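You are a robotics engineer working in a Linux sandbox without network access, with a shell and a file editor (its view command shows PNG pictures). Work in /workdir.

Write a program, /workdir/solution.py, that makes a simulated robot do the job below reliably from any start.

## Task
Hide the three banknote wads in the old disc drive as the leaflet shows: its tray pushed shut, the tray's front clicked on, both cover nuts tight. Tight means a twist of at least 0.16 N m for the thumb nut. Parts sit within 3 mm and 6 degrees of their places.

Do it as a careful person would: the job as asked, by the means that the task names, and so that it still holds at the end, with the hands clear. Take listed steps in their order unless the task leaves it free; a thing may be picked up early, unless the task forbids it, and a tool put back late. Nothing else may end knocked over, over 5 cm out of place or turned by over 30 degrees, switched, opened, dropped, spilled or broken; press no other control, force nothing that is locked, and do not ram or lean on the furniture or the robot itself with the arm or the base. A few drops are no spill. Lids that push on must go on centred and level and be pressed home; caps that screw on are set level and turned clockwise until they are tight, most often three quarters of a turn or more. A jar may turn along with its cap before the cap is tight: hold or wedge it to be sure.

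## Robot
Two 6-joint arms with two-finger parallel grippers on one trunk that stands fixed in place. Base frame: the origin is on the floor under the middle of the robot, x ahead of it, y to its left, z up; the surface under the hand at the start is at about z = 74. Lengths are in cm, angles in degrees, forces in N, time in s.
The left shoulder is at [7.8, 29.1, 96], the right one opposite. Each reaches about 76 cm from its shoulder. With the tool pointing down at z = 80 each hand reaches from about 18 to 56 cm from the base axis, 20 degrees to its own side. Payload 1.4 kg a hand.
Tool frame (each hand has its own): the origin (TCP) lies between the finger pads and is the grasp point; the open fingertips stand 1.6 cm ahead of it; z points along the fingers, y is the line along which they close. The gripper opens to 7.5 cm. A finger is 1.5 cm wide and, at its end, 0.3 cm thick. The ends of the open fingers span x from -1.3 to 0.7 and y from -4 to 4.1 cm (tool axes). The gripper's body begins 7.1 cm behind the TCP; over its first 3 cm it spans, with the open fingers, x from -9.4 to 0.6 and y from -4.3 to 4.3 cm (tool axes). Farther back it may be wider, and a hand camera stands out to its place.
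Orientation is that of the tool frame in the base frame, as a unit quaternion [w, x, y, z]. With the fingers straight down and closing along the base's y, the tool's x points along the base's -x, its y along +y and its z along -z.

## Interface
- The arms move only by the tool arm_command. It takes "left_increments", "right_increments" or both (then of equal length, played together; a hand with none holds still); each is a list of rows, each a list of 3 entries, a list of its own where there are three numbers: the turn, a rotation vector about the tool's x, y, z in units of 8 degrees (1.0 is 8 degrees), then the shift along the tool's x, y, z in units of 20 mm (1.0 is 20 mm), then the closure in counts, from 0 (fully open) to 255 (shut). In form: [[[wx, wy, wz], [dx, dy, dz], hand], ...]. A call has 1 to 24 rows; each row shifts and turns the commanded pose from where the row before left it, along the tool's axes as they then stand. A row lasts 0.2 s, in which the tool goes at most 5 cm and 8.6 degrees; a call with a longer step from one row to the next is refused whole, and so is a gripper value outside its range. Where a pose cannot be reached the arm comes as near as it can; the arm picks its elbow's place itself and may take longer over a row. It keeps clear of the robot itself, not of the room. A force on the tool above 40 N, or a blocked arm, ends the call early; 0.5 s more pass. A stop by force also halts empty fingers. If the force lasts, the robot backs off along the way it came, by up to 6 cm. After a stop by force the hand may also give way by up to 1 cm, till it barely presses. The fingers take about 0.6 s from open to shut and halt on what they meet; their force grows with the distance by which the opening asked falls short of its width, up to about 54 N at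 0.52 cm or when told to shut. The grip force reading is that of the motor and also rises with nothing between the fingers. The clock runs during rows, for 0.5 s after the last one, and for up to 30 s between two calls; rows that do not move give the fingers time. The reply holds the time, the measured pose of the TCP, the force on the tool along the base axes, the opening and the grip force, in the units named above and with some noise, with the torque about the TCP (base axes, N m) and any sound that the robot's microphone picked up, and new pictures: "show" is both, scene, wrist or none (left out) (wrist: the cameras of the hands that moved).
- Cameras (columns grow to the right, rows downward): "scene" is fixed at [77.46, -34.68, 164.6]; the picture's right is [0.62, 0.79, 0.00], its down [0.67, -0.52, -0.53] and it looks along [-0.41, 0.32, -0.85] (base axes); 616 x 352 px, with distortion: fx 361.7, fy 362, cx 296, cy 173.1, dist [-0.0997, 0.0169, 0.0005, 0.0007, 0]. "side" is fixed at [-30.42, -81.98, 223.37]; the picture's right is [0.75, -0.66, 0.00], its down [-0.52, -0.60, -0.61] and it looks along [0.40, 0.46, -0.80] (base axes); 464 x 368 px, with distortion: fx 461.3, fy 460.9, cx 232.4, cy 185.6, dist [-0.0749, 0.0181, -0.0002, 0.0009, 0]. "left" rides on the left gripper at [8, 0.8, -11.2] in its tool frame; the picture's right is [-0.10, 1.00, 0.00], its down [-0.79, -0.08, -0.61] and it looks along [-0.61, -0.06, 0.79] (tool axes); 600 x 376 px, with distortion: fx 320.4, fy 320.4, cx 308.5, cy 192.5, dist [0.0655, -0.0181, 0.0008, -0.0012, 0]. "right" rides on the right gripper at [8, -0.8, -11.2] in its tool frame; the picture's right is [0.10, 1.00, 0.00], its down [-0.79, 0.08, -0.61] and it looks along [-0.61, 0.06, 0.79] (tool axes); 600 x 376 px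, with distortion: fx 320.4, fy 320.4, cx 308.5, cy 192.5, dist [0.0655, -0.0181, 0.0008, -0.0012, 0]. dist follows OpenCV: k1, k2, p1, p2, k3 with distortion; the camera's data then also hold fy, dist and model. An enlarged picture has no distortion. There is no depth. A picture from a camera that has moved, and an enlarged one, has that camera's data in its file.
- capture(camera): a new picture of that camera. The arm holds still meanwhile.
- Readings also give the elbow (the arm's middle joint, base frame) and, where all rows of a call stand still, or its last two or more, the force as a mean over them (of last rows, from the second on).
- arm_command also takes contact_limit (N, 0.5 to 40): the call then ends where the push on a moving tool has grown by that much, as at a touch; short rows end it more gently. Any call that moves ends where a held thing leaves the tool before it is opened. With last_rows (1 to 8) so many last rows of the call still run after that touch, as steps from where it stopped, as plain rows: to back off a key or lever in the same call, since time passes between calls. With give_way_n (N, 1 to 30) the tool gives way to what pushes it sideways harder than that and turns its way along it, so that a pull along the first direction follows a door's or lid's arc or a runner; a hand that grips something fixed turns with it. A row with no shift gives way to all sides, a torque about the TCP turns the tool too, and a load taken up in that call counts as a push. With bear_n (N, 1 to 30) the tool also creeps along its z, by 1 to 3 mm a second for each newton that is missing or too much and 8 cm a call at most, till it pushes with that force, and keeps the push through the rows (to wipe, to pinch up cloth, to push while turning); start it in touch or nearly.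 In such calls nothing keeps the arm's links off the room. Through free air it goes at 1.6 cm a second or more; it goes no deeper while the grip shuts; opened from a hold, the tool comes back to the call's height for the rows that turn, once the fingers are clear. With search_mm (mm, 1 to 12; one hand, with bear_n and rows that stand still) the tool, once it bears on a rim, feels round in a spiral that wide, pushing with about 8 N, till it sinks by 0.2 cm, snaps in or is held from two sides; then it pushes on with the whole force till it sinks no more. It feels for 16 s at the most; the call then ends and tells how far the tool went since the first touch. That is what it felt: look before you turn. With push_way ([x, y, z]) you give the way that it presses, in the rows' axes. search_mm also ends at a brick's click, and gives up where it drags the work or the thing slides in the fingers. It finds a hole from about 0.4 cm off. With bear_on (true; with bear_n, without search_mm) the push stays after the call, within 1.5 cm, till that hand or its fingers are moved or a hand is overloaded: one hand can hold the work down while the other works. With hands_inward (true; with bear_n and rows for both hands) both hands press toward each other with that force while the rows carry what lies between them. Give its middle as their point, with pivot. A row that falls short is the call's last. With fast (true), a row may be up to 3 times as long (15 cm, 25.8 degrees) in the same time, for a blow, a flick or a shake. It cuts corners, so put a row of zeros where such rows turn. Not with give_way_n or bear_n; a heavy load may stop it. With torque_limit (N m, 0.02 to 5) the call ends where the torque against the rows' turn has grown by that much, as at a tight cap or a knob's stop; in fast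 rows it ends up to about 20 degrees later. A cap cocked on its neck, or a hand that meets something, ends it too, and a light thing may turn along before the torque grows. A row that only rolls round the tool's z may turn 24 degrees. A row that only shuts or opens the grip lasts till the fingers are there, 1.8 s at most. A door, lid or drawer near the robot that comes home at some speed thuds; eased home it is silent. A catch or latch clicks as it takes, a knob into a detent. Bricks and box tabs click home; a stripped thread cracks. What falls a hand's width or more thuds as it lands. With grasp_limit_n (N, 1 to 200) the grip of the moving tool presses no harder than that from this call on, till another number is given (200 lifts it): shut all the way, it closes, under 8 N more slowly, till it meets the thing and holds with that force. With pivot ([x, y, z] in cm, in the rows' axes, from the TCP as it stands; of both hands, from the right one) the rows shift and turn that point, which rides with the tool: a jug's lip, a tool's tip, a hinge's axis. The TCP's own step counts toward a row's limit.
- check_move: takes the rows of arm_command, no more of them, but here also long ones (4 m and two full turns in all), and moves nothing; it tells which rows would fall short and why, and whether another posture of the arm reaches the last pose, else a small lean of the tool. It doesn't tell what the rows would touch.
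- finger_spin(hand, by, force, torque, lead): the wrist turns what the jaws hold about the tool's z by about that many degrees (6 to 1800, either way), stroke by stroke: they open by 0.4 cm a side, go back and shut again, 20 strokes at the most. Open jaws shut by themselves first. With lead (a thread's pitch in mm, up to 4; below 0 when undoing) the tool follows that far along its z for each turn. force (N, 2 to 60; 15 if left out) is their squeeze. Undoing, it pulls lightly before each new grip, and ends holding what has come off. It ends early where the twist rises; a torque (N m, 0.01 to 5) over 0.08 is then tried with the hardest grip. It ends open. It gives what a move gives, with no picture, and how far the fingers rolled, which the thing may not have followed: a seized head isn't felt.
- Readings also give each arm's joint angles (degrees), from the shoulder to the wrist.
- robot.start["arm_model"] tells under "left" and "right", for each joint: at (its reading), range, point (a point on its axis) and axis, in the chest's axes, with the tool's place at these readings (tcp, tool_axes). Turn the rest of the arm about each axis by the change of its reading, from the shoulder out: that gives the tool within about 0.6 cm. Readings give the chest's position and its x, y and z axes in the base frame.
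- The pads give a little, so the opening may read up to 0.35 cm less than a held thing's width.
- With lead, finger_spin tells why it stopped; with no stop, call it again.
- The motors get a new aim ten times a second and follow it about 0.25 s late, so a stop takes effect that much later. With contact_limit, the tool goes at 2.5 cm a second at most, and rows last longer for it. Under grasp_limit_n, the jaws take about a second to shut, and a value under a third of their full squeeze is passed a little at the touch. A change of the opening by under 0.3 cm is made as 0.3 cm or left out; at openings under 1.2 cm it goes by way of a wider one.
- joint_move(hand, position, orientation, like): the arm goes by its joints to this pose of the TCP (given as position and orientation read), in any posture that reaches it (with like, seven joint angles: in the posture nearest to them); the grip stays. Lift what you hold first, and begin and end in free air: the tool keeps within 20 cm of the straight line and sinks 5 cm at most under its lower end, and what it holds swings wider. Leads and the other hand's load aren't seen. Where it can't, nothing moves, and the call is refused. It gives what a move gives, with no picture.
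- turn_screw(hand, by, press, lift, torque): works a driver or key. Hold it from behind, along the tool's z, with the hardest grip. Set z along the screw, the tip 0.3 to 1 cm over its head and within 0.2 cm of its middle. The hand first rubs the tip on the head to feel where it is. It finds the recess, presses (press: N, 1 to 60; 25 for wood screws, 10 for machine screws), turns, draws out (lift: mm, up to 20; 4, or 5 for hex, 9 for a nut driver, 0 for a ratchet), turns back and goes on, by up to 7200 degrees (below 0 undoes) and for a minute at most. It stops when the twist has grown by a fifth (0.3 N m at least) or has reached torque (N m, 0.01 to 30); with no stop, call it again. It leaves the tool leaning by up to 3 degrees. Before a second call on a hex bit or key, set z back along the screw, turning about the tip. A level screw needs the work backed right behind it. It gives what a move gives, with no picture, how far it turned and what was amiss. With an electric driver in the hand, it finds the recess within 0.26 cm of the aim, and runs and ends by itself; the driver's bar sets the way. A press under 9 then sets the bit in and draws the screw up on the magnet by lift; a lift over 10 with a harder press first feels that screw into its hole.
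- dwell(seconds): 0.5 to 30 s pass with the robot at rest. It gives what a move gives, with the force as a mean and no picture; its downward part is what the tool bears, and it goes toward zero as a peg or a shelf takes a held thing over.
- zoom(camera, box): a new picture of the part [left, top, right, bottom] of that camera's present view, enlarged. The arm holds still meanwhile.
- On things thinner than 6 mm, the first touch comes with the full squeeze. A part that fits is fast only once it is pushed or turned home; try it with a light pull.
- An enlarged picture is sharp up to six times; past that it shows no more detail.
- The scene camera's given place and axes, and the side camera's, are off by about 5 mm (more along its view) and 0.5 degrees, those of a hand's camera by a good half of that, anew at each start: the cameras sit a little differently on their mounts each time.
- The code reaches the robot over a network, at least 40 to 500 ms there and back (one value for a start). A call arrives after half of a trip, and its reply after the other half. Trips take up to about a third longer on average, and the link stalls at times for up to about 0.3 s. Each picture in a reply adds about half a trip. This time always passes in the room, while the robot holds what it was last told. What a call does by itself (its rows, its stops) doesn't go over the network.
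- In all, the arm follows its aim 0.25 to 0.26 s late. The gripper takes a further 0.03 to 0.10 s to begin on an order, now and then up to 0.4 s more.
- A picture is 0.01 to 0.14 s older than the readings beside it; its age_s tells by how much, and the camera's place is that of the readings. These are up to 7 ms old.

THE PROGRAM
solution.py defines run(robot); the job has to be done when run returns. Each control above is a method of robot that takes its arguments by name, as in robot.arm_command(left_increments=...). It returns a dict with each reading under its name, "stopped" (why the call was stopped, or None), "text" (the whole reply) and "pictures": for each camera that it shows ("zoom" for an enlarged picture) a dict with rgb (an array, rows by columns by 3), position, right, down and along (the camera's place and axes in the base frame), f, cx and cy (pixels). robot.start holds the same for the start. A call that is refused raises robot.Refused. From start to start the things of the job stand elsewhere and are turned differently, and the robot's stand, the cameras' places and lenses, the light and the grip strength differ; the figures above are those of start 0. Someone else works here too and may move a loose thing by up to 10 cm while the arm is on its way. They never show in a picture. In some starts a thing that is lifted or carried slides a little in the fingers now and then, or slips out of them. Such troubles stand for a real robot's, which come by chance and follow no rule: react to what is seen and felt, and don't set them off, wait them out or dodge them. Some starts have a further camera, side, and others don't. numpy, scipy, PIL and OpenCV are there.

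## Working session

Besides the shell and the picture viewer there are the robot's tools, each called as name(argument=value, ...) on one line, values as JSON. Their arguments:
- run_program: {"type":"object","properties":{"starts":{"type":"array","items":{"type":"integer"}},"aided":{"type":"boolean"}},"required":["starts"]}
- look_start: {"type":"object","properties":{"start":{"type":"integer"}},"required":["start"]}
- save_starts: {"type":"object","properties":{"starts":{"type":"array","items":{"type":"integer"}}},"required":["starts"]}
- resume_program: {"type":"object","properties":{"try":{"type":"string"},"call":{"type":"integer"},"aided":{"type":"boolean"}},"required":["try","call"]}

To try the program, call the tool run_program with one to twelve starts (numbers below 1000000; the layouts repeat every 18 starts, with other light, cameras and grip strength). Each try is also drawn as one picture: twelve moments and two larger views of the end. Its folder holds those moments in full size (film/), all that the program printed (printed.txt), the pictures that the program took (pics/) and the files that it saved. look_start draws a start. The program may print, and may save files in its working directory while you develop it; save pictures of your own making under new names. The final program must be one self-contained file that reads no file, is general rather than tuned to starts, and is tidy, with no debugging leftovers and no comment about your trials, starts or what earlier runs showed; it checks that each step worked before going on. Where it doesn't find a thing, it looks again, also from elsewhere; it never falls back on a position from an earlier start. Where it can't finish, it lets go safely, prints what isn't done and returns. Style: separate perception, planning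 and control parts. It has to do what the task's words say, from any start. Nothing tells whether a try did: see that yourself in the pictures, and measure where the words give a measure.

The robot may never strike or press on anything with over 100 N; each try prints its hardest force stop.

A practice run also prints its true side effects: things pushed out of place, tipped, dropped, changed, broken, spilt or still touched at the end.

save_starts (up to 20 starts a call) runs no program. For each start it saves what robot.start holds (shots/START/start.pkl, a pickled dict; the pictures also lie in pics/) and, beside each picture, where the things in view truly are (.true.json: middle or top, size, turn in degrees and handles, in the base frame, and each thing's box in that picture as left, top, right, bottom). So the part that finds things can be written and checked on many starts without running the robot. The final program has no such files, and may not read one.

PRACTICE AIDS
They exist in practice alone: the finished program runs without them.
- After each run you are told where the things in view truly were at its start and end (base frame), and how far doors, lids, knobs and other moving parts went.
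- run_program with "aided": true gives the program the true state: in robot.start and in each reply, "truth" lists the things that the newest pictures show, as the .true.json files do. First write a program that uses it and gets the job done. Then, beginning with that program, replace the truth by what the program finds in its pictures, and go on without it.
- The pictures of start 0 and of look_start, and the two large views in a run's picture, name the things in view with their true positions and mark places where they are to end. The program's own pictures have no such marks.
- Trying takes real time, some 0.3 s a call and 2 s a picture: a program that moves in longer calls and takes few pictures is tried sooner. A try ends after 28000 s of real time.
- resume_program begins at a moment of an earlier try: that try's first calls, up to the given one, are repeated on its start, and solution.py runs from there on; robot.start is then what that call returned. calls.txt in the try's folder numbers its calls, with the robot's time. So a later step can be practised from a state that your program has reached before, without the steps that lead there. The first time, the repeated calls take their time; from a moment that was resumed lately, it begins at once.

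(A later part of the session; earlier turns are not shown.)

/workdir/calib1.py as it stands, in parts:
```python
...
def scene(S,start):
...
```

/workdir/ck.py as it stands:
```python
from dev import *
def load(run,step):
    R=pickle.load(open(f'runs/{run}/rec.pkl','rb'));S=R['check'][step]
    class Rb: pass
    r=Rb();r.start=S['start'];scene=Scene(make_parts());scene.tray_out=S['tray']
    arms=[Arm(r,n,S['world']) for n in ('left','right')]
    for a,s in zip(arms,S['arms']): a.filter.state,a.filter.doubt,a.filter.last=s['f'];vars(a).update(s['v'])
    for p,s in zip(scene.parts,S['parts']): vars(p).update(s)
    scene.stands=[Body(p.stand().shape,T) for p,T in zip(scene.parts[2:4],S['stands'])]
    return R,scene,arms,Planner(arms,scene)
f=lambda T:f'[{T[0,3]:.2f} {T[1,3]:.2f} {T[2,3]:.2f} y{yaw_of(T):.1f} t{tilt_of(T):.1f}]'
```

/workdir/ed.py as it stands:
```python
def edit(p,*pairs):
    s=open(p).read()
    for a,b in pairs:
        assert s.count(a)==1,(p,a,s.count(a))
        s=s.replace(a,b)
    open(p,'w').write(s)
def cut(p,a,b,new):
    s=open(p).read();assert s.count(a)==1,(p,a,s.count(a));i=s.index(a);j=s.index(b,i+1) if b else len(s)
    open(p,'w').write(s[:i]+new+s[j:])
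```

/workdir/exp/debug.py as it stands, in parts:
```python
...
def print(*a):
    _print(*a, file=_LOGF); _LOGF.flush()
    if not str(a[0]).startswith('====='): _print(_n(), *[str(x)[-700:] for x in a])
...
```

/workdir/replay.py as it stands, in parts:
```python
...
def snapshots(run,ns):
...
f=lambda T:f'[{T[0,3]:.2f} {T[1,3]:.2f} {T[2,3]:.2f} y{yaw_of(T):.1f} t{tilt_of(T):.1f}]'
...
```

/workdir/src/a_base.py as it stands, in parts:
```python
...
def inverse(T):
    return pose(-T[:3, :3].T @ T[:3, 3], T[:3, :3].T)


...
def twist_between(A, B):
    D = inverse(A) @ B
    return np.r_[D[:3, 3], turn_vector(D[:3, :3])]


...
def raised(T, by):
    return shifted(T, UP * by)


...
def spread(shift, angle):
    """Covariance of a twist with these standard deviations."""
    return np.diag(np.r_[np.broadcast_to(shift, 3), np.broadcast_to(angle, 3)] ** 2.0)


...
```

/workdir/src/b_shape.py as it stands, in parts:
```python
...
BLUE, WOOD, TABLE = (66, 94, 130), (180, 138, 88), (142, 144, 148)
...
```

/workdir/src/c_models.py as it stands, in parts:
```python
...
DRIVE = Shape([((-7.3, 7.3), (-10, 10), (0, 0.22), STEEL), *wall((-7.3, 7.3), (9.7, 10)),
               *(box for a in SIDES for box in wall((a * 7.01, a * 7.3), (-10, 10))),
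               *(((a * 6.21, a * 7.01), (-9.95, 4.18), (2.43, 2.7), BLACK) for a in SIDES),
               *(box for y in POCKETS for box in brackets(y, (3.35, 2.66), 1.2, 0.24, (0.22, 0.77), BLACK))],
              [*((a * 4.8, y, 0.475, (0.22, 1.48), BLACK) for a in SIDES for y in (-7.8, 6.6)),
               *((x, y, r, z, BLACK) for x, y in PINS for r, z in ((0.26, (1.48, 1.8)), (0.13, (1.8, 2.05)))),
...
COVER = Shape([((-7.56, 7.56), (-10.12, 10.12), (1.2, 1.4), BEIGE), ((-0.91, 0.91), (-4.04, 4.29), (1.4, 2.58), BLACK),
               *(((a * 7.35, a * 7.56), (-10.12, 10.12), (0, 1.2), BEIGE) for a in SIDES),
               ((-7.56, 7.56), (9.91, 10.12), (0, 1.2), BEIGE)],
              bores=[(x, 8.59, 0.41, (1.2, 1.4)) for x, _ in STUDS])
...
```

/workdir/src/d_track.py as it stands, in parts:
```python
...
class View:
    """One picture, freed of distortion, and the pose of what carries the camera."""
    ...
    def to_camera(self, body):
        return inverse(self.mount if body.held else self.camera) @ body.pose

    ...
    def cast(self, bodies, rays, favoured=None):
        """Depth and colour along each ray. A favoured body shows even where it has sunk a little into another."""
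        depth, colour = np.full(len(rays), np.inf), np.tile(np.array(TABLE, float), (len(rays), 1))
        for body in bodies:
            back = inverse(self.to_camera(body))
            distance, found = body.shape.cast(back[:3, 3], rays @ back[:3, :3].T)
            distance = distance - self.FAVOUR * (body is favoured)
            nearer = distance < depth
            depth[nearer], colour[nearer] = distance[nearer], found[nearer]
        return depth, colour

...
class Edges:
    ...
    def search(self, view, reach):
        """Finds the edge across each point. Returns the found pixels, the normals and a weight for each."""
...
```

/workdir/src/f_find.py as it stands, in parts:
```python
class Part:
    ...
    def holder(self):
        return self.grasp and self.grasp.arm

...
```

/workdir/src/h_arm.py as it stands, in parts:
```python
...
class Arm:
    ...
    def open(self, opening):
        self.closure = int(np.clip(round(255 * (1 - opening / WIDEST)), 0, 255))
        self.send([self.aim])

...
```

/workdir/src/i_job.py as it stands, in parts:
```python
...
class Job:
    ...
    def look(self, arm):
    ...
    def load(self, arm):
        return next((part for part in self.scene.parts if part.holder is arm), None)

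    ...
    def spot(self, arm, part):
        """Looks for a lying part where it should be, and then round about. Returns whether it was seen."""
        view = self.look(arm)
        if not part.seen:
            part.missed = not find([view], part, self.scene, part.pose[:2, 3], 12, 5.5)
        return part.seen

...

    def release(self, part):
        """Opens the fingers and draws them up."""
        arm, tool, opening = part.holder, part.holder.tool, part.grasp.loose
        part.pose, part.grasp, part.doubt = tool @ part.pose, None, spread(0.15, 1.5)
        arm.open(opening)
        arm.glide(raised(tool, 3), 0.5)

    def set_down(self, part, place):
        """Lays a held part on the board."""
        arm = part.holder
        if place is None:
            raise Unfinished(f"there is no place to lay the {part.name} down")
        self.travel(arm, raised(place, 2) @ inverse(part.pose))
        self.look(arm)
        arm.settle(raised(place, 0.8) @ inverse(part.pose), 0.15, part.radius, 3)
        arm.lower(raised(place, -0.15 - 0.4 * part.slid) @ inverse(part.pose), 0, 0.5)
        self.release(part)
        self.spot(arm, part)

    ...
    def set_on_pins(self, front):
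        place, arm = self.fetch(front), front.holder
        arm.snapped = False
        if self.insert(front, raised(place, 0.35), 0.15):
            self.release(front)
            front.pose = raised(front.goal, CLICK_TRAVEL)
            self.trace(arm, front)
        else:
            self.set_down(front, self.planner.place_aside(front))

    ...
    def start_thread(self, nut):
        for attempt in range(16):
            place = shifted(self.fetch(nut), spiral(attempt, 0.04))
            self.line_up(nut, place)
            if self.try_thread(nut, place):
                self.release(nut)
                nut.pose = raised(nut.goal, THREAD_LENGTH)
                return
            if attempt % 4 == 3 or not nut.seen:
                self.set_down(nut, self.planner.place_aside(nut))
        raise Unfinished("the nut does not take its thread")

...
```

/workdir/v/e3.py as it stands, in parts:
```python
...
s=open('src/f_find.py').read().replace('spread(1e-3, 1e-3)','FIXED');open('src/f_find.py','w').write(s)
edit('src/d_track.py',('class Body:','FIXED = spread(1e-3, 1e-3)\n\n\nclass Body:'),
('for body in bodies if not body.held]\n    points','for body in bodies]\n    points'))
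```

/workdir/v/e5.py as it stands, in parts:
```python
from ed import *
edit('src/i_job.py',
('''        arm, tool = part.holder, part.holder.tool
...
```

```bash
cd /workdir && grep -n "cover" runs/043_start124/log.txt | head -120; ls v/snap_*; cat show.py
```

```text
13:   5    find (View View View View) cover Scene (-3.50 -3) (20 42) -> True (0) ('[2.01 25.13 -0.01 y-0.0 t0.0]', array([ 0.24, -0.23], dtype=float32))
26:   8        look left 0.90 [ 0.13 -0.01  0.01  0.08 -0.08  0.09] wad:0.96/106[-12.74 21.52 -0.04 y-0.0 t0.1] wad:0.94/107 front:0.76/19 cover:0.95/65
29:  10        look left 0.89 [-0.03 -0.04 -0.   -0.05  0.14  0.01] wad:0.96/107[-12.72 21.50 -0.06 y0.1 t0.1] wad:0.95/104 front:0.79/8 cover:0.93/29
33:  15        look left 0.88 [-0.    0.04 -0.    0.1   0.07 -0.03] wad:0.94/108[-12.73 21.48 -0.08 y0.0 t0.1] wad:0.94/94 cover:0.92/25
38:  19        look left 0.86 [ 0.   -0.01  0.   -0.03  0.03  0.02] wad*:0.93/72[-12.54 21.36 2.30 y0.1 t0.4] wad:0.95/108 front:0.79/8 cover:0.88/40
41:  21        look left 0.79 [-0.01  0.14 -0.09  0.22  0.05 -0.07] wad*:0.81/72[-10.98 15.16 1.94 y30.3 t0.1] wad:0.87/75 front:0.62/5 cover:0.75/6
45:  28        look left 0.85 [ 0.04  0.05 -0.02 -0.01 -0.05  0.11] wad:0.95/107[-10.89 15.11 -0.12 y30.1 t0.1] wad:0.87/73 front:0.43/2 cover:0.90/19
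48:  32        look right 0.86 [ 0.2  -0.21 -0.3  -0.9   0.21  0.31] wad:0.96/94[-10.88 15.11 -0.11 y30.0 t0.0] wad:0.96/67 cover:0.95/67
51:  34        look right 0.64 [ 0.04  0.09  0.01 -0.   -0.11  0.14] wad:0.10/106[-10.89 15.12 -0.10 y30.0 t0.1] wad:0.94/64 cover:0.90/59
58:  36        look right 0.86 [-0.01 -0.07 -0.01 -0.12  0.08  0.01] wad:0.93/90[-10.54 18.12 -0.10 y30.1 t0.3] wad:0.92/81 cover:0.94/83
61:  38        look right 0.81 [-0.13  0.08 -0.07 -0.09  0.06  0.3 ] wad:0.86/92[-10.51 18.11 -0.10 y30.2 t0.3] wad:0.94/67 cover:0.93/52
65:  41        look right 0.75 [ 0.07  0.04  0.04  0.09 -0.14  0.02] wad:0.82/89[-10.52 18.12 -0.10 y30.2 t0.3] wad:0.64/60 cover:0.94/48
70:  46        look right 0.80 [ 0.01  0.01 -0.04 -0.02 -0.04  0.  ] wad*:0.80/68[-10.70 17.81 1.59 y30.5 t0.9] wad:0.92/70 cover:0.92/54
90:  68        look left 0.84 [-0.03  0.03  0.01 -0.16 -0.08  0.14] wad:0.92/107[-12.72 30.51 -0.05 y0.1 t0.1] cover:0.95/94
93:  70        look left 0.85 [-0.02  0.02 -0.03 -0.18  0.06  0.02] wad:0.92/106[-12.72 30.47 -0.05 y0.3 t0.1] cover:0.94/74
97:  74        look left 0.85 [-0.   -0.03 -0.01  0.02  0.01 -0.02] wad:0.91/105[-12.71 30.48 -0.05 y0.2 t0.1] cover:0.93/61
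102:  81        look left 0.79 [ 0.01  0.    0.   -0.04 -0.02  0.06] wad*:0.85/72[-12.45 30.44 2.53 y0.3 t0.5] cover:0.92/51
107:  84        look left 0.74 [ 0.06  0.23 -0.1   0.37  0.06 -0.12] wad:0.94/96 wad*:0.88/72[-0.23 2.76 3.26 y-0.1 t0.4] cover:0.71/20
109:  88        look left 0.75 [-0.09 -0.23  0.01 -0.16 -0.01 -0.29] wad:0.96/93 wad*:0.87/73[-0.12 2.57 2.45 y-0.2 t0.1] cover:0.69/19
111:  91        look left 0.73 [ 0.02  0.04 -0.01  0.12  0.02 -0.04] wad:0.91/89 wad*:0.79/74[-0.04 2.59 1.13 y-0.1 t0.3] cover:0.51/16
116: 101      look left 0.77 [-0.03  0.06 -0.08  0.08  0.08  0.05] wad:0.96/92 wad:0.93/100[0.02 2.55 0.16 y0.1 t0.2] cover:0.74/20
139: 125        look right 0.72 [ 0.04 -0.09  0.09 -0.15 -0.1  -0.05] card*:0.77/179[-0.27 -0.51 4.81 y-178.1 t0.7] cover:0.93/56
141: 127        look right 0.78 [ 0.02 -0.04  0.02 -0.06 -0.    0.03] card*:0.77/179[-0.10 -0.49 4.01 y179.9 t0.8] cover:0.91/55
143: 131        look right 0.64 [-0.02 -0.02 -0.06 -0.04  0.08 -0.05] card*:0.62/179[-0.22 -0.49 2.17 y179.8 t1.1] cover:0.90/30
145: 135        look right 0.66 [-0.13  0.18  0.01 -0.02  0.    0.24] card*:0.70/164[0.08 -0.85 2.08 y179.8 t0.9] cover:0.91/30
147: 146        look right 0.68 [ 0.06 -0.11 -0.03 -0.04  0.03 -0.14] card*:0.72/179[0.11 -0.58 2.58 y179.9 t0.2] cover:0.85/29
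149: 151        look right 0.70 [ 0.01 -0.02 -0.01 -0.02  0.02 -0.02] card*:0.68/179[0.06 -0.65 2.50 y180.0 t0.2] cover:0.90/29
155: 164      look right 0.75 [-0.02  0.05  0.02 -0.01 -0.05  0.12] card:0.73/171[0.06 -0.59 1.42 y180.0 t0.2] cover:0.93/54
185: 221        look right 0.81 [-0.02 -0.02  0.07  0.04  0.    0.09] card:0.71/38 wad*:0.57/78[0.03 -2.96 6.53 y0.2 t0.2] cover:0.72/15
187: 225        look right 0.80 [-0.05 -0.04 -0.04 -0.03  0.16  0.03] card:0.75/41 wad*:0.74/78[0.02 -3.06 5.11 y0.3 t0.2] cover:0.63/13
189: 228        look right 0.81 [ 0.03  0.08  0.08  0.14 -0.12  0.03] card:0.76/40 wad*:0.75/78[0.08 -3.04 3.67 y-0.0 t0.2] cover:0.50/9
191: 234        look right 0.81 [ 0.02 -0.06 -0.03 -0.06 -0.01 -0.05] card:0.74/39 wad*:0.80/78[0.03 -3.19 3.45 y-0.0 t0.4] cover:0.60/9
196: 244      look right 0.81 [-0.03  0.04 -0.06  0.01  0.05  0.05] card:0.78/39 wad:0.94/100[-0.05 -3.11 2.92 y-0.0 t0.1] cover:0.73/14
204: 248              look left 0.81 [-0.09 -0.02 -0.17  0.29  0.15 -0.17] card:0.28/9 wad:0.92/35[-0.04 -3.11 2.92 y0.0 t0.1] front:0.87/123 cover:0.69/14 nut:0.80/21 nut:0.79/22
207: 253              look right 0.81 [-0.   -0.13 -0.07 -0.18 -0.28  0.12] card:0.73/13 front:0.70/83 cover:0.88/28
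212: 255          look right 0.78 [-0.03 -0.12 -0.06 -0.21  0.01  0.03] card:0.89/21 wad:0.79/38 front:0.74/70[-14.16 -0.05 0.77 y179.9 t0.0] cover:0.65/9
275: 350        look right 0.76 [-0.   -0.03 -0.02  0.02  0.04 -0.09] card:0.61/11 wad:0.78/98 front:0.91/44[-0.05 -10.68 3.57 y-89.9 t0.1] cover:0.34/1
276:===== 7 cover on call 350 cpu 90
277: 350  seat cover
278: 350    fetch cover
279: 350      transfer cover -> (<left p-20 h90 w1.82> [0.00 0.15 2.96 y-0.0 t0.0] True) (0) 
280: 350      pick cover <left p-20 h90 w1.82>
281: 353        look left 0.89 [ 0.06 -0.06  0.21 -0.3  -0.27 -0.01] cover:0.95/88[2.00 25.13 -0.04 y-0.1 t0.1]
284: 355        look left 0.83 [ 0.04  0.07  0.05 -0.02 -0.14  0.06] cover:0.84/98[1.99 25.11 -0.05 y-0.2 t0.1]
288: 358        look left 0.79 [ 0.02  0.    0.03 -0.01 -0.06  0.01] cover:0.80/82[1.97 25.10 -0.06 y-0.2 t0.1]
293: 364        look left 0.79 [-0.01 -0.01 -0.01 -0.01  0.01 -0.  ] cover*:0.82/71[1.64 25.43 1.40 y-0.2 t1.5]
296: 364    insert cover [0.00 0.15 2.96 y-0.0 t0.0] 0.33
297: 364      line_up cover [0.00 0.15 2.96 y-0.0 t0.0]
298: 366        look left 0.80 [-0.07  0.09 -0.13  0.36  0.13  0.02] card:0.64/6 cover*:0.77/68[-6.64 0.65 6.23 y-0.1 t2.3]
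300: 369        look left 0.83 [-0.12 -0.04 -0.1   0.17  0.26 -0.05] card:0.71/5 cover*:0.80/64[-5.93 0.34 6.11 y0.1 t0.4]
302: 372        look left 0.77 [ 0.01  0.02 -0.02  0.08  0.03  0.1 ] cover*:0.75/50[0.11 0.22 6.13 y0.1 t0.4]
304: 375        look left 0.80 [-0.03  0.01 -0.05  0.05  0.09  0.01] cover*:0.83/71[0.10 0.26 4.48 y0.2 t0.3]
306: 386        look left 0.79 [ 0.03 -0.    0.04 -0.02 -0.07  0.02] cover*:0.83/71[0.07 0.14 4.30 y-0.1 t0.2]
308: 394        look left 0.79 [-0.01  0.01 -0.01  0.02  0.04  0.01] cover*:0.83/71[0.10 0.26 4.53 y0.1 t0.2]
312: 408    release cover
313: 410    trace left cover
314: 411      look left 0.72 [-0.19 -0.01 -0.04  0.08  0.23 -0.18] cover:0.96/78[-0.21 0.14 2.80 y-0.4 t0.8]
315: 411    fetch cover
316: 411      transfer cover -> (<right p30 h90 w1.82> [0.00 0.15 2.96 y-0.0 t0.0] True) (0) 
317: 411      pick cover <right p30 h90 w1.82>
318: 415        look right 0.69 [-0.18 -0.03 -0.18 -0.18  0.39  0.01] cover:0.87/103[-0.22 0.17 2.76 y-0.2 t0.8]
321: 417        look right 0.58 [-0.11  0.04 -0.06 -0.01  0.16  0.04] cover:0.84/89[-0.16 0.18 2.72 y-0.1 t0.7]
325: 421        look right 0.60 [ 0.04 -0.03 -0.01 -0.03 -0.12 -0.  ] cover:0.85/89[-0.17 0.23 2.70 y-0.1 t0.8]
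330: 427        look right 0.82 [ 0.06 -0.01 -0.01 -0.04 -0.16 -0.04] cover*:0.86/61[-0.46 -0.01 4.24 y0.2 t1.4]
333: 427    insert cover [0.00 0.15 2.96 y-0.0 t0.0] 0.33
334: 427      line_up cover [0.00 0.15 2.96 y-0.0 t0.0]
335: 428        look right 0.82 [ 0.02 -0.    0.   -0.   -0.06 -0.03] cover*:0.87/61[-0.55 -0.02 4.24 y0.1 t1.6]
337: 434        look right 0.81 [ 0.02  0.    0.02  0.02 -0.04 -0.03] cover*:0.85/60[-0.10 0.11 4.17 y0.1 t0.5]
339: 445        look right 0.81 [ 0.02  0.    0.01  0.01 -0.06 -0.01] cover*:0.84/60[-0.03 0.08 4.30 y-0.1 t0.2]
341: 456        look right 0.80 [-0.01 -0.01 -0.   -0.03  0.04 -0.02] cover*:0.85/59[0.20 0.14 4.60 y0.0 t0.4]
345: 472    release cover
346: 474    trace right cover
347: 475      look right 0.62 [-0.13  0.03 -0.11  0.03  0.31  0.02] cover:0.84/103[-0.16 0.12 2.66 y-0.2 t0.8]
348: 475    fetch cover
349: 475      transfer cover -> (<right p35 h90 w1.82> [0.00 0.15 2.96 y-0.0 t0.0] True) (0) 
350: 475      pick cover <right p35 h90 w1.82>
351: 478        look right 0.51 [ 0.02 -0.05 -0.06 -0.01  0.04 -0.06] cover:0.84/73[-0.18 0.12 2.66 y-0.1 t0.8]
354: 480        look right 0.48 [ 0.04 -0.12 -0.04 -0.2  -0.04 -0.1 ] cover:0.85/83[-0.17 0.15 2.64 y0.0 t0.7]
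358: 485        look right 0.45 [-0.01  0.01  0.03  0.02 -0.01  0.06] cover:0.79/74[-0.15 0.15 2.64 y-0.1 t0.7]
363: 491        look right 0.79 [ 0.03  0.    0.    0.01 -0.07 -0.01] cover*:0.87/61[-0.14 -0.16 4.02 y-0.2 t0.8]
366: 491    insert cover [0.00 0.15 2.96 y-0.0 t0.0] 0.33
367: 491      line_up cover [0.00 0.15 2.96 y-0.0 t0.0]
368: 492        look right 0.80 [ 0.    0.    0.01  0.   -0.01  0.  ] cover*:0.88/61[-0.09 -0.18 4.08 y-0.3 t0.6]
370: 496        look right 0.80 [ 0.01 -0.    0.01 -0.01 -0.02 -0.02] cover*:0.87/61[-0.26 -0.02 4.22 y-0.1 t0.7]
372: 505        look right 0.79 [ 0.01 -0.01 -0.01 -0.05 -0.04 -0.03] cover*:0.89/60[0.15 0.13 4.55 y0.1 t0.4]
374: 515        look right 0.80 [ 0.   -0.    0.   -0.01 -0.01 -0.01] cover*:0.90/60[0.02 0.13 4.51 y0.0 t0.2]
377: 531    release cover
378: 533    trace right cover
379: 534      look right 0.60 [-0.1   0.   -0.08  0.02  0.26  0.01] cover:0.86/86[-0.16 0.10 2.72 y-0.1 t0.4]
380: 534    fetch cover
381: 534      transfer cover -> (<right p30 h90 w1.82> [0.00 0.15 2.96 y-0.0 t0.0] True) (0) 
382: 534      pick cover <right p30 h90 w1.82>
383: 537        look right 0.49 [-0.06 -0.08 -0.14 -0.12  0.25 -0.07] cover:0.82/81[-0.17 0.12 2.70 y-0.1 t0.5]
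386: 539        look right 0.49 [ 0.02 -0.03 -0.   -0.01 -0.04 -0.01] cover:0.86/80[-0.14 0.13 2.69 y-0.0 t0.5]
390: 543        look right 0.45 [-0.02 -0.    0.01 -0.04  0.01  0.04] cover:0.86/75[-0.12 0.13 2.69 y0.0 t0.4]
395: 549        look right 0.81 [ 0.01  0.02  0.03  0.07 -0.01  0.  ] cover*:0.86/64[-0.45 -0.21 4.22 y-0.1 t1.8]
398: 549    insert cover [0.00 0.15 2.96 y-0.0 t0.0] 0.33
399: 549      line_up cover [0.00 0.15 2.96 y-0.0 t0.0]
400: 550        look right 0.81 [ 0.01 -0.   -0.   -0.01 -0.03 -0.01] cover*:0.86/64[-0.45 -0.22 4.24 y-0.0 t1.9]
402: 554        look right 0.82 [ 0.03 -0.01 -0.01 -0.04 -0.06 -0.03] cover*:0.84/64[-0.23 0.00 4.15 y0.0 t0.9]
404: 563        look right 0.82 [ 0.02 -0.    0.   -0.   -0.06 -0.01] cover*:0.86/63[-0.15 0.12 4.29 y0.0 t0.5]
406: 569        look right 0.80 [-0.01 -0.01 -0.01 -0.03  0.02 -0.02] cover*:0.85/63[-0.01 0.00 4.57 y0.0 t0.5]
410: 588    release cover
411: 590    trace right cover
412: 591      look right 0.58 [-0.09 -0.02 -0.06 -0.02  0.23  0.02] cover:0.90/104[-0.22 -0.00 2.67 y-0.2 t0.5]
413: 591    fetch cover
414: 591      transfer cover -> (<right p30 h90 w1.82> [0.00 0.15 2.96 y-0.0 t0.0] True) (0) 
415: 591      pick cover <right p30 h90 w1.82>
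416: 594        look right 0.60 [-0.01  0.03 -0.    0.09  0.    0.08] cover:0.88/98[-0.24 -0.04 2.67 y-0.2 t0.6]
419: 596        look right 0.56 [ 0.01 -0.08 -0.04 -0.1   0.01 -0.02] cover:0.85/99[-0.21 0.01 2.67 y-0.1 t0.5]
423: 600        look right 0.58 [-0.01 -0.03 -0.03 -0.    0.07 -0.  ] cover:0.85/100[-0.22 0.02 2.68 y-0.1 t0.5]
428: 607        look right 0.81 [ 0.02  0.01  0.01  0.03 -0.04 -0.01] cover*:0.83/62[-0.61 -0.15 4.42 y-0.3 t1.8]
431: 607    insert cover [0.00 0.15 2.96 y-0.0 t0.0] 0.33
432: 607      line_up cover [0.00 0.15 2.96 y-0.0 t0.0]
433: 608        look right 0.82 [ 0.02 -0.    0.   -0.01 -0.06 -0.03] cover*:0.85/62[-0.83 -0.21 4.37 y-0.2 t2.2]
435: 611        look right 0.81 [ 0.02  0.    0.02  0.03 -0.04 -0.04] cover*:0.83/61[-0.18 -0.02 4.31 y-0.2 t0.8]
437: 622        look right 0.80 [-0.   -0.02 -0.02 -0.07  0.01 -0.04] cover*:0.81/61[0.15 0.25 4.39 y-0.0 t0.4]
439: 632        look right 0.81 [ 0.01  0.    0.01  0.   -0.01 -0.02] cover*:0.83/61[-0.06 0.15 4.49 y0.2 t0.0]
443: 662    release cover
444: 664    trace right cover
v/snap_040_start94.pkl
# show.py run [call numbers of looks...] : overlay sheet v/a.png
from dev import *
import argparse
ap=argparse.ArgumentParser();ap.add_argument('run');ap.add_argument('n',nargs='*',type=int);ap.add_argument('-s',type=float,default=1);ap.add_argument('-c',type=int,default=3);ap.add_argument('-b',nargs=4,type=int);ap.add_argument('-p',action='store_true')
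A=ap.parse_args()
R=pickle.load(open(f'runs/{A.run}/rec.pkl','rb'));ims=[];names=[];P=make_parts()
for L in R['log']:
    if L['n'] not in A.n: continue
    pic=(R['calls'][L['k']][2] if L['k']>=0 else R['start'])['pictures'][L['arm']]
    v=View(pic,L['carrier'],L['mount']);v.hide_gripper(L['opening']);S=Scene([]);S.tray_out=L['tray']
    im=overlay(v,[] if A.p else S.fixed()+[Body(P[i].shape,T,held=h) for i,T,h,m,s in L['notes']],s=A.s,mask=not A.p)
    if A.b: b=(np.array(A.b)*A.s).astype(int);im=im[b[1]:b[3],b[0]:b[2]]
    ims.append(im);names.append(L['n'])
sheet(ims,min(A.c,len(ims)),names=names)
```

```bash
cd /workdir && time SRC=/workdir/old/src_ctx15a ./r.sh replay.py 043_start124 353 355 358 364 394 411 415 417 475 && ls -la v/snap_043_start124.pkl; cat r.sh; sed -n 276,316p runs/043_start124/log.txt
```

```text
-rw-r--r-- 1 agent agent 336792660 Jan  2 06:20 v/snap_043_start124.pkl
#!/bin/bash
# r.sh script args : run a scratch script with /workdir on the path
cd /workdir; export OMP_NUM_THREADS=1; PYTHONPATH=/workdir:$PYTHONPATH exec python3 "$@"
===== 7 cover on call 350 cpu 90
 350  seat cover
 350    fetch cover
 350      transfer cover -> (<left p-20 h90 w1.82> [0.00 0.15 2.96 y-0.0 t0.0] True) (0) 
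 350      pick cover <left p-20 h90 w1.82>
 353        look left 0.89 [ 0.06 -0.06  0.21 -0.3  -0.27 -0.01] cover:0.95/88[2.00 25.13 -0.04 y-0.1 t0.1]
 353        round_up_strays 
 353        round_up_strays  -> False (0) 
 355        look left 0.83 [ 0.04  0.07  0.05 -0.02 -0.14  0.06] cover:0.84/98[1.99 25.11 -0.05 y-0.2 t0.1]
 355        round_up_strays 
 355        round_up_strays  -> False (0) 
 356        settle [2.00 28.08 4.94 y89.8 t160.0] 0.15 -> None (0) [ 0.09  0.04 -0.    0.19 -0.05 -0.15]
 358        look left 0.79 [ 0.02  0.    0.03 -0.01 -0.06  0.01] cover:0.80/82[1.97 25.10 -0.06 y-0.2 t0.1]
 358        round_up_strays 
 358        round_up_strays  -> False (0) 
 361        settle [1.99 28.08 3.13 y89.8 t159.9] 0.09 2.00 -> None (3) [-0.02 -0.06  0.1   0.01  0.05  0.05]
 362        shut 50 -> None (1) (1.96, 46.6)
 364        look left 0.79 [-0.01 -0.01 -0.01 -0.01  0.01 -0.  ] cover*:0.82/71[1.64 25.43 1.40 y-0.2 t1.5]
 364      pick  -> True (14) 
 364    fetch  -> [0.00 0.15 2.96 y-0.0 t0.0] (14) 
 364    insert cover [0.00 0.15 2.96 y-0.0 t0.0] 0.33
 364      line_up cover [0.00 0.15 2.96 y-0.0 t0.0]
 366        look left 0.80 [-0.07  0.09 -0.13  0.36  0.13  0.02] card:0.64/6 cover*:0.77/68[-6.64 0.65 6.23 y-0.1 t2.3]
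 368        settle [-6.03 3.10 9.25 y89.9 t160.1] 0.15 12.63 3 -> None (2) [-0.01 -0.08 -0.04 -0.43 -0.16 -0.06]
 369        look left 0.83 [-0.12 -0.04 -0.1   0.17  0.26 -0.05] card:0.71/5 cover*:0.80/64[-5.93 0.34 6.11 y0.1 t0.4]
 371        settle [-0.03 3.10 9.04 y90.0 t160.1] 0.15 12.63 3 -> None (2) [-0.05 -0.06 -0.09 -0.31  0.06 -0.04]
 372        look left 0.77 [ 0.01  0.02 -0.02  0.08  0.03  0.1 ] cover*:0.75/50[0.11 0.22 6.13 y0.1 t0.4]
 374        settle [-0.03 3.10 7.54 y89.9 t160.1] 0.15 12.63 3 -> None (2) [-0.03 -0.03  0.01 -0.05 -0.08  0.  ]
 375        look left 0.80 [-0.03  0.01 -0.05  0.05  0.09  0.01] cover*:0.83/71[0.10 0.26 4.48 y0.2 t0.3]
 385        settle [-0.03 3.10 7.55 y90.0 t160.0] 0.06 12.63 -> None (10) [-0.02  0.03  0.05 -0.13 -0.34  0.25]
 386        look left 0.79 [ 0.03 -0.    0.04 -0.02 -0.07  0.02] cover*:0.83/71[0.07 0.14 4.30 y-0.1 t0.2]
 393        settle [-0.03 3.09 7.55 y90.0 t160.0] 0.06 12.63 -> None (7) [-0.   -0.01 -0.06 -0.09 -0.21  0.01]
 394        look left 0.79 [-0.01  0.01 -0.01  0.02  0.04  0.01] cover*:0.83/71[0.10 0.26 4.53 y0.1 t0.2]
 400        settle [-0.03 3.09 7.55 y90.0 t160.0] 0.06 12.63 -> None (6) [ 0.05 -0.    0.05 -0.01 -0.22  0.11]
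 408      lower [-0.03 3.09 5.95 y90.0 t160.0] 12.63 -> -0.03 (8) [-0.02 -0.04  0.03 -0.28 -0.73  0.26]
 408    insert  -> True (44) 
 408    release cover
 410    trace left cover
 411      look left 0.72 [-0.19 -0.01 -0.04  0.08  0.23 -0.18] cover:0.96/78[-0.21 0.14 2.80 y-0.4 t0.8]
 411    fetch cover
 411      transfer cover -> (<right p30 h90 w1.82> [0.00 0.15 2.96 y-0.0 t0.0] True) (0) 
real	1m16.616s
user	1m16.358s
sys	0m0.500s
```

```bash
cd /workdir && cat t_bias.py; cat > t_cov3.py <<'E'
from replay import *
import replay
S=pickle.load(open('v/snap_043_start124.pkl','rb'))
cast0=View.cast
def cast1(self,bodies,rays,favoured=None):
    depth,colour=np.full(len(rays),np.inf),np.tile(np.array(TABLE,float),(len(rays),1))
    for body in bodies:
        back=inverse(self.to_camera(body))
        distance,found=body.shape.cast(back[:3,3],rays@back[:3,:3].T)
        distance=distance-self.FAVOUR*(body is favoured or (body.shape is COVER and favoured is not None and favoured.shape is DRIVE))*(2 if (body.shape is COVER and favoured is not None and favoured.shape is DRIVE) else 1)
        nearer=distance<depth
        depth[nearer],colour[nearer]=distance[nearer],found[nearer]
    return depth,colour
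for n in (411,415,475):
  for mode in ('asis','hide','goal','both'):
    eye,pic=copy.deepcopy(S[n]);cover=eye.scene.parts[5]
    View.cast=cast1 if mode in('hide','both') else cast0
    before=cover.pose
    if mode in('goal','both'): cover.pose=cover.goal
    exp=eye.arm.tool
    eye.look(pic)
    print(n,mode,f(before),'->',f(cover.pose),'%.2f'%eye.match,twist_between(exp,eye.view.carrier))
E
./r.sh t_cov3.py
```

```text
# t_bias.py out steps... : re-runs perception on recorded steps; error of the held part's estimate at the moment it sits in its place
from ck import *
import re,os
IMS=[];out={};STEPS=list(map(int,sys.argv[2:]));PART={1:0,2:1,3:2,5:3,6:4,7:5,8:6,9:7}
for path in sorted(glob.glob('runs/03[3-8]_*/rec.pkl')+glob.glob('runs/04*/rec.pkl')):
    run=path[5:-8]
    if os.environ.get('RUN',run)!=run: continue
    lines=open(f'runs/{run}/log.txt').read().split('\n');R0=None
    for step in STEPS:
        try: R,scene,arms,pl=load(run,step)
        except KeyError: continue
        if R['base']: continue
        S=R['check'][step];n0=S['n'];n1=R['check'][step+1]['n'] if step+1 in R['check'] else len(R['calls']);pi=PART[step];part=scene.parts[pi]
        good=[int(l.split()[0]) for l in lines if re.search(r'(insert|try_thread)  -> True',l) and n0<int(l.split()[0])<=n1]
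        if 'END' in os.environ: good=[int(os.environ['END'])]
        if not good: continue
        end=good[0];eyes={}
        for a,s in zip(arms,S['arms']):
            e=eyes[a.name]=Eye.__new__(Eye);e.other=arms[a is arms[0]];e.arm,e.scene,e.mount,e.view,e.match=a,scene,s['mount'],None,0
        def put(n):
            for a in arms:
                P=[p for p in R['path'] if p[1]==a.name and p[0]<=n]
                if P: a.joints,a.aim,a.opening=P[-1][3:6]
        looks=[L for L in R['log'] if n0<L['n']<=end];held=[any(i==pi and h for i,T,h,m,s in L['notes']) for L in looks]
        first=len(looks)-1
        while first>0 and held[first-1]: first-=1
        ms=[]
        for j,L in enumerate(looks):
            put(L['n']);e=eyes[L['arm']]
            for i,T,h,m,s in L['notes']:
                q=scene.parts[i]
                if j<first and (m>.45 or h): q.pose=L['carrier']@T if h else T;q.doubt=spread(.1,1)
            if j==first:
                class G: arm=e.arm
                part.grasp=G;part.pose=[T for i,T,h,m,s in L['notes'] if i==pi][0];part.doubt=spread(.05,.8);part.last_view=None
            if j<first-3 and j%3: continue
            e.look(R['calls'][L['k']][2]['pictures'][L['arm']]);ms.append(e.match)
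            if 'RUN' in os.environ and j>=first:
                print(L['n'],'%.2f'%e.match,f(e.view.carrier@part.pose),'was',f(L['carrier']@[T for i,T,h,m,s in L['notes'] if i==pi][0]));IMS.append((L['n'],overlay(e.view,scene.fixed()+[p.body() for p in scene.parts if p.pose is not None],s=1.5)))
        put(end);T=part.holder.tool@part.pose
        goal=min([p.goals(yaw_of(T))[0] for p in scene.parts if p.shape is part.shape],key=lambda g:np.linalg.norm((g-T)[:3,3]))
        o=offset_between(goal,T);out[run,step]=np.r_[o[:3],o[5]*(step<8),ms[-1]]
pickle.dump(out,open(sys.argv[1],'wb'))
for step in STEPS:
    A=np.array([v for (r,s),v in out.items() if s==step]);print(step,len(A),'median',np.median(A,0).round(3).tolist(),'sd',A.std(0).round(3).tolist(),'max',abs(A-np.median(A,0)).max(0).round(2).tolist())
if IMS: I=[IMS[int(k)] for k in os.environ.get('SHOW','1,2,3,-1').split(',')];sheet([i for n,i in I],2,names=[n for n,i in I])
411 asis [-0.03 0.21 2.81 y-0.3 t0.8] -> [-0.21 0.14 2.80 y-0.4 t0.8] 0.72 [ 0.    0.19  0.04 -0.28 -0.08  0.08]
411 hide [-0.03 0.21 2.81 y-0.3 t0.8] -> [0.02 0.16 2.86 y-0.2 t0.6] 0.93 [-0.01 -0.01 -0.03 -0.   -0.01 -0.03]
411 goal [-0.03 0.21 2.81 y-0.3 t0.8] -> [0.02 0.13 2.89 y-0.3 t0.4] 0.88 [ 0.01 -0.01 -0.04  0.03  0.03  0.01]
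411 both [-0.03 0.21 2.81 y-0.3 t0.8] -> [0.02 0.13 2.89 y-0.3 t0.4] 0.88 [ 0.01 -0.01 -0.04  0.03  0.03  0.01]
415 asis [-0.21 0.14 2.80 y-0.4 t0.8] -> [-0.22 0.17 2.76 y-0.2 t0.8] 0.69 [ 0.12  0.18  0.14 -0.34  0.19  0.19]
415 hide [-0.21 0.14 2.80 y-0.4 t0.8] -> [-0.13 0.18 2.79 y-0.4 t0.6] 0.83 [ 0.1   0.09  0.06 -0.13  0.22  0.11]
415 goal [-0.21 0.14 2.80 y-0.4 t0.8] -> [0.03 0.17 2.92 y-0.1 t0.1] 0.85 [ 0.05  0.01  0.    0.09  0.27 -0.1 ]
415 both [-0.21 0.14 2.80 y-0.4 t0.8] -> [0.03 0.17 2.92 y-0.1 t0.1] 0.85 [ 0.05  0.01  0.    0.09  0.27 -0.1 ]
475 asis [-0.10 0.19 2.86 y0.1 t0.6] -> [-0.16 0.12 2.66 y-0.2 t0.8] 0.62 [ 0.03  0.13  0.11 -0.28 -0.03  0.14]
475 hide [-0.10 0.19 2.86 y0.1 t0.6] -> [0.02 0.13 2.82 y-0.3 t0.4] 0.82 [-0.07 -0.   -0.04  0.05  0.03 -0.14]
475 goal [-0.10 0.19 2.86 y0.1 t0.6] -> [0.04 0.11 2.84 y-0.3 t0.3] 0.82 [-0.07 -0.02 -0.06  0.08  0.04 -0.15]
475 both [-0.10 0.19 2.86 y0.1 t0.6] -> [0.04 0.11 2.84 y-0.3 t0.3] 0.83 [-0.06 -0.01 -0.06  0.08  0.04 -0.15]
```

```bash
cd /workdir && cat > /tmp/e1.py <<'E'
from ed import *
edit('src/d_track.py',
 ('''        """Depth and colour along each ray. A favoured body shows even where it has sunk a little into another."""
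''','''        """Depth and colour along each ray.

        A favoured body shows even where it has sunk a little into another, but the drive not through its snug cover.
        """
'''),
 ('''            distance = distance - self.FAVOUR * (body is favoured)
''','''            covers = body.shape is COVER and favoured is not None and favoured.shape is DRIVE
            distance = distance - self.FAVOUR * (2 if covers else body is favoured)
'''))
edit('src/i_job.py',
 ('''    def release(self, part):
        """Opens the fingers and draws them up."""
        arm, tool, opening = part.holder, part.holder.tool, part.grasp.loose
        part.pose, part.grasp, part.doubt = tool @ part.pose, None, spread(0.15, 1.5)
''','''    def release(self, part, place):
        """Lets go of a part that has been let down on this place, and draws the fingers up."""
        arm, tool, opening = part.holder, part.holder.tool, part.grasp.loose
        reckoned = tool @ part.pose
        part.pose = raised(reckoned, max(0.0, (place - reckoned)[2, 3]))
        part.grasp, part.doubt = None, spread(0.15, 1.5)
'''),
 ('''        self.release(part)
        self.spot(arm, part)''','''        self.release(part, place)
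        self.spot(arm, part)'''),
 ('''                self.release(part)
                self.trace''','''                self.release(part, place)
                self.trace'''),
 ('self.release(front)','self.release(front, place)'),
 ('self.release(nut)','self.release(nut, place)'))
E
./r.sh /tmp/e1.py; grep -n "release" src/*.py exp/*.py
cat > t_seat1.py <<'E'
# snapshots at the looks that follow a release (old code), for t_seat2.py
from replay import *
import re,os
for run in sys.argv[1:]:
    L=open(f'runs/{run}/log.txt').read().split('\n');ns={}
    for i,l in enumerate(L):
        if re.search(r'insert  -> True',l) and 'release' in L[i+1] and 'trace' in L[i+2]:
            name=L[i+1].split()[-1]
            if name in ns.values() and name!='wad' or name=='front': continue
            ns[int(L[i+3].split()[0])]=name
    try: S=snapshots(run,list(ns))
    except AssertionError as e: print(run,e);continue
    for n,(eye,pic) in S.items():
        eye.view=None
        for p in eye.scene.parts: p.last_view=None
    pickle.dump({n:(ns[n],)+S[n] for n in S},open(f'v/seat_{run}.pkl','wb'))
E
(SRC=/workdir/old/src_ctx15a nohup ./r.sh t_seat1.py $(cd runs; ls -d 043_*) > /tmp/s43.txt 2>&1 &) ; (SRC=/workdir/old/src_ctx15a nohup ./r.sh t_seat1.py $(cd runs; ls -d 042_start1{04,09,11}) > /tmp/s42.txt 2>&1 &); df -h /workdir | tail -1
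```

```text
src/i_job.py:255:    def release(self, part, place):
src/i_job.py:273:        self.release(part, place)
src/i_job.py:346:                self.release(part, place)
src/i_job.py:432:            self.release(front, place)
src/i_job.py:485:                self.release(nut, place)
exp/nut3.py:26:    self.release(nut)
/dev/vda        252G   17G   65G  21% /
```

```bash
cd /workdir && cat runs/043_start122/printed.txt | head -30; awk '$1>=170 && $1<=300' runs/043_start122/log.txt | cut -c1-220 | head -120
```

```text
214 Starting over: the drive is not seen where it should be
215 thud
215 Starting over: stopped in row 4 (right hand): the held thing left the tool; the commanded pose is now the measured one
407 snap
1450 end 1450 cpu 128 MB 418
 198    push [-0.38 -10.90 3.76 y-0.0 t160.0] (0 1 0) 6 -> 0.02 (33) [ 0.06  0.02 -0.26  0.15 -0.24 -0.17]
 203    look right 0.70 [ 0.11 -0.14  0.08  0.06 -0.16 -0.23] card:0.53/5[0.09 -0.62 1.43 y0.1 t0.3]
 203    find_tray View Scene -> (-0.01 0.73) (0) 
 203  seat slim wad
 203    fetch slim wad
 203      transfer slim wad -> (<right p30 h-0 w5.08> [0.00 -3.11 3.00 y-0.0 t0.0] True) (0) 
 203      pick slim wad <right p30 h-0 w5.08>
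 205        look right 0.64 [ 0.    0.   -0.1   0.08  0.08 -0.18] card:0.05/12 wad:0.96/89[-10.98 -33.00 0.66 y0.0 t0.1] nut:0.76/38
 205        round_up_strays 
 205        round_up_strays  -> False (0) 
 207        look right 0.66 [ 0.06  0.03  0.04  0.04 -0.14 -0.02] wad:0.00/0 card:0.06/13 wad:0.88/101[-10.95 -33.01 0.65 y0.0 t0.1] nut:0.70/38
 207        round_up_strays 
 207        round_up_strays  -> False (0) 
 208        settle [-11.50 -33.01 4.22 y0.0 t149.9] 0.15 -> None (0) [ 0.05 -0.13 -0.16 -0.04  0.2  -0.07]
 210        look right 0.64 [ 0.01 -0.12  0.02 -0.08 -0.09 -0.17] wad:0.00/0 card:0.07/15 wad:0.86/98[-10.90 -32.94 0.65 y-0.0 t0.1] nut:0.76/34
 210        round_up_strays 
 210        round_up_strays  -> False (0) 
 211        settle [-11.45 -32.94 2.42 y-0.0 t149.9] 0.09 2.00 -> None (1) [ 0.07 -0.06  0.03  0.    0.18 -0.15]
 212        shut 15 -> None (1) (5.02, 11.2)
 214        look right FAILED 0.39 [0. 0. 0. 0. 0. 0.] wad*:0.79/76[-10.58 -32.93 3.38 y-0.8 t0.7]
 214  regroup 
 215    STOPPED stopped in row 4 (right hand): the held thing left the tool; the commanded pose is now the measured one
 215    SOUND thud
 215  regroup 
 217    get_bearings 
 218      find_board 
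 219      find_board  -> [54.50 3.96 74.80 y-0.3 t0.0] (1) 
 220      look left 0.68 [-0.34 -0.1  -0.03 -0.05  0.14 -0.04] card:0.38/18 cover:0.93/40
 221      look right 0.56 [-0.15  0.05 -0.02  0.08  0.08 -0.06] card:0.65/13 cover:0.52/6
 221  seat slim wad
 221    fetch slim wad
 221      recover slim wad
 221        view_from [[-14.69 -45.88   0.  ] [-14.69 -19.88   0.  ] [ -6.03 -45.88   0.  ] [ -6.03 -19.88   0.  ]] [-20.02 -32.88  24.14] None
 224          look right 0.78 [ 0.16 -0.03  0.    0.04 -0.07 -0.06] nut:0.88/30
 224        view_from  -> View (3) 
 224        find (View) slim wad Scene (-10.36 -32.88) (14 21) 5.50 -> False (0) ('[-10.36 -32.88 9.45 y-0.6 t0.9]', array([ 0.31, -0.43], dtype=float32))
 224        view_from [[-14.33 -42.     0.  ] [-14.33 -10.     0.  ] [ -3.67 -42.     0.  ] [ -3.67 -10.     0.  ]] [-20.88 -26.    29.71] None
 226          look right 0.63 [ 0.08 -0.05  0.01  0.01 -0.19 -0.22] card:0.59/10 front:0.70/36 cover:0.14/0 nut:0.66/21 nut:0.72/22
 226        view_from  -> View (2) 
 226        find (View) slim wad Scene (-9.00 -26.00) (14 21) 5.50 -> True (0) ('[-10.91 -32.83 1.01 y-0.5 t0.0]', array([ 0.31, -0.43], dtype=float32))
 226      transfer slim wad -> (<right p30 h-0 w5.08> [0.00 -3.11 3.00 y-0.0 t0.0] True) (0) 
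 226      pick slim wad <right p30 h-0 w5.08>
 228        look right 0.64 [-0.02  0.09  0.02  0.08 -0.01  0.21] card:0.03/12 wad:0.92/96[-10.79 -32.92 0.76 y-0.6 t0.0] nut:0.76/38
 228        round_up_strays 
 228        round_up_strays  -> False (0) 
 230        look right 0.65 [-0.03  0.02  0.02  0.01  0.04  0.03] wad:0.00/0 card:0.06/12 wad:0.87/100[-10.72 -32.91 0.70 y-0.5 t0.1] nut:0.69/36
 230        round_up_strays 
 230        round_up_strays  -> False (0) 
 232        settle [-11.27 -32.90 4.26 y-0.5 t149.9] 0.15 -> None (1) [ 0.12  0.08  0.11 -0.04 -0.27  0.02]
 234        look right 0.66 [ 0.01 -0.06  0.02 -0.02 -0.02 -0.1 ] wad:0.00/0 card:0.01/13 wad:0.86/97[-10.67 -32.87 0.68 y-0.5 t0.1] nut:0.71/26
 234        round_up_strays 
 234        round_up_strays  -> False (0) 
 237        settle [-11.22 -32.86 2.45 y-0.5 t149.9] 0.09 2.00 -> None (3) [-0.06  0.02  0.01 -0.05  0.06 -0.07]
 238        shut 15 -> None (1) (5.04, 11.7)
 240        look right 0.56 [ 0.01  0.01 -0.    0.03 -0.02 -0.  ] wad:0.00/0 card:0.06/13 wad*:0.78/74[-10.54 -32.78 3.26 y-0.4 t0.9] nut:0.76/35
 240      pick  -> True (14) 
 240    fetch  -> [0.00 -3.11 3.00 y-0.0 t0.0] (19) 
 240    insert slim wad [0.00 -3.11 3.00 y-0.0 t0.0] 0.17
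 240      line_up slim wad [0.00 -3.11 3.00 y-0.0 t0.0]
 242        look right 0.70 [-0.14  0.06 -0.08 -0.09  0.03  0.27] card:0.61/30 wad*:0.42/74[-0.22 -3.07 6.09 y0.3 t0.2] cover:0.63/11
 243        settle [-0.48 -3.12 6.76 y0.2 t150.4] 0.15 4.12 3 -> None (1) [ 0.01 -0.1  -0.23 -0.24  0.19  0.05]
 244        look right 0.70 [-0.04  0.02 -0.01 -0.04 -0.01  0.07] card:0.53/30 wad*:0.75/74[-0.23 -3.09 5.03 y0.1 t0.4] cover:0.75/9
 245        settle [-0.49 -3.12 5.38 y0.2 t150.3] 0.15 4.12 3 -> None (1) [ 0.11  0.06 -0.28  0.05 -0.2  -0.07]
 246        look right 0.63 [-0.12  0.02 -0.04 -0.11  0.14  0.13] card:0.60/23 wad*:0.78/74[-0.17 -3.20 3.57 y0.3 t0.3]
 247        settle [-0.50 -3.11 5.38 y0.2 t150.4] 0.06 4.12 -> None (1) [ 0.03  0.04  0.06  0.15 -0.1  -0.17]
 248        look right 0.63 [ 0.07  0.07  0.07  0.16 -0.16  0.03] card:0.50/22 wad*:0.78/74[0.11 -3.07 3.62 y0.1 t0.2]
 258        settle [-0.51 -3.11 5.38 y0.1 t150.5] 0.06 4.12 -> None (10) [-0.05 -0.1   0.05  0.19 -0.38 -0.03]
 259        look right 0.64 [ 0.04 -0.03  0.02 -0.03 -0.06 -0.05] card:0.52/23 wad*:0.78/74[0.21 -3.10 3.56 y-0.1 t0.1]
 268        settle [-0.51 -3.11 5.38 y0.1 t150.6] 0.06 4.12 -> None (9) [-0.05  0.03 -0.06  0.01  0.01  0.02]
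 277      lower [-0.51 -3.11 4.68 y0.1 t150.6] 4.12 -> 0.03 (9) [-0.03  0.02 -0.03 -0.23  0.5  -0.1 ]
 277    insert  -> True (37) 
 277    release slim wad
 279    trace right slim wad
 280      look right 0.69 [ 0.03 -0.05 -0.04 -0.05 -0.01 -0.08] card:0.59/26 wad:0.90/100[0.10 -3.19 2.95 y0.1 t0.4] cover:0.68/10
 280  click_on tray front
 280    set_on_pins tray front
 280      fetch tray front
 280        is_upright tray front
 280          inspect tray front
 280            view_from .. [-27.16   3.71  17.74]
 284              look left 0.84 [ 0.2  -0.07 -0.1   0.19  0.05 -0.04] card:0.00/1 wad:0.92/57[0.11 -3.19 2.95 y0.1 t0.4] front:0.92/123 cover:0.86/24 nut:0.79/24 nut:0.85/24
 284            view_from  -> View (4) 
 284            view_from .. [ 0.01  0.05 17.78]
 287              look left 0.85 [ 0.32  0.26 -0.06  0.15 -0.01  0.26] wad:0.88/34[0.08 -3.17 2.96 y0.1 t0.4] front:0.85/114 nut:0.82/19
 287            view_from  -> View (3) 
 287        is_upright  -> False (7) 
 287        turn_over tray front
 287          turn_over tray front -> (<left p0 h45 w1.525> <right p0 h-90 w1.21> [-14.45 -10.04 12.20 y105.3 t38.0]) (0) 
 287          pick tray front <left p0 h45 w1.525>
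 291            look left 0.77 [-0.18 -0.03 -0.01  0.07  0.19 -0.07] card:0.73/48 wad:0.59/3 front:0.73/39[-13.56 1.82 0.60 y-7.6 t90.0] cover:0.88/27
 291            round_up_strays 
 291            round_up_strays  -> False (0) 
 293            look left 0.81 [ 0.    0.11 -0.01  0.11  0.07  0.19] card:0.84/32 front:0.84/56[-13.58 1.79 0.60 y-7.6 t90.0] cover:0.73/14
 293            round_up_strays 
 293            round_up_strays  -> False (0) 
 295            settle [-12.88 7.04 3.78 y82.4 t180.0] 0.15 -> None (1) [-0.01 -0.04  0.03  0.23 -0.13 -0.2 ]
 297            look left 0.80 [ 0.03 -0.    0.    0.01 -0.04  0.02] card:0.78/25 front:0.85/59[-13.58 1.77 0.60 y-7.5 t90.0]
 297            round_up_strays 
 297            round_up_strays  -> False (0) 
 299            settle [-12.89 7.03 1.98 y82.5 t180.0] 0.09 2.00 -> None (2) [ 0.01 -0.05  0.09  0.08 -0.21 -0.09]
 300            shut 25 -> None (1) (1.56, 24.7)
```

```bash
cd /workdir && SRC=/workdir/old/src_ctx15a ./r.sh show.py 043_start122 205 210 214 240 -c 2 -s 1.5; grep -n -B6 -A12 FAILED runs/043_start123/log.txt | cut -c1-200; cat runs/043_start123/printed.txt
```

```text
406- 542      fetch thumb nut
407- 542        transfer thumb nut -> (<left p20 h-60 w2.3> [5.20 8.70 4.38 y60.0 t0.0] True) (0) 
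408- 542        pick thumb nut <left p20 h-60 w2.3>
409- 545          look left 0.66 [ 0.03  0.16 -0.17  0.45 -0.03  0.01] front:0.72/7 nut:0.82/32[-14.00 -19.56 0.01 y0.0 t0.2]
410- 545          round_up_strays 
411- 545          round_up_strays  -> False (0) 
412: 547          look left FAILED 0.39 [0. 0. 0. 0. 0. 0.] 
413-Starting over: the drive is not seen where it should be
414- 547  regroup 
415- 548    get_bearings 
416- 549      find_board 
417- 550      find_board  -> [48.48 4.21 74.80 y0.2 t0.0] (1) 
418- 551      look left 0.67 [ 0.04 -0.42  0.03 -0.14 -0.04 -0.22] front:0.77/24 cover:0.82/34
419- 552      look right 0.68 [ 0.1   0.36 -0.03  0.09  0.08  0.11] front:0.64/24 cover:0.88/34
420-===== 9 second nut tight call 552 cpu 97
421- 552  screw_on thumb nut
422- 552    start_thread thumb nut
423- 552      fetch thumb nut
424- 552        transfer thumb nut -> (<left p20 h-60 w2.3> [5.20 8.70 4.38 y60.0 t0.0] True) (0) 
230 Starting over: the tray front has slid in the fingers
308 snap
547 Starting over: the drive is not seen where it should be
798 end 798 cpu 106 MB 340
```

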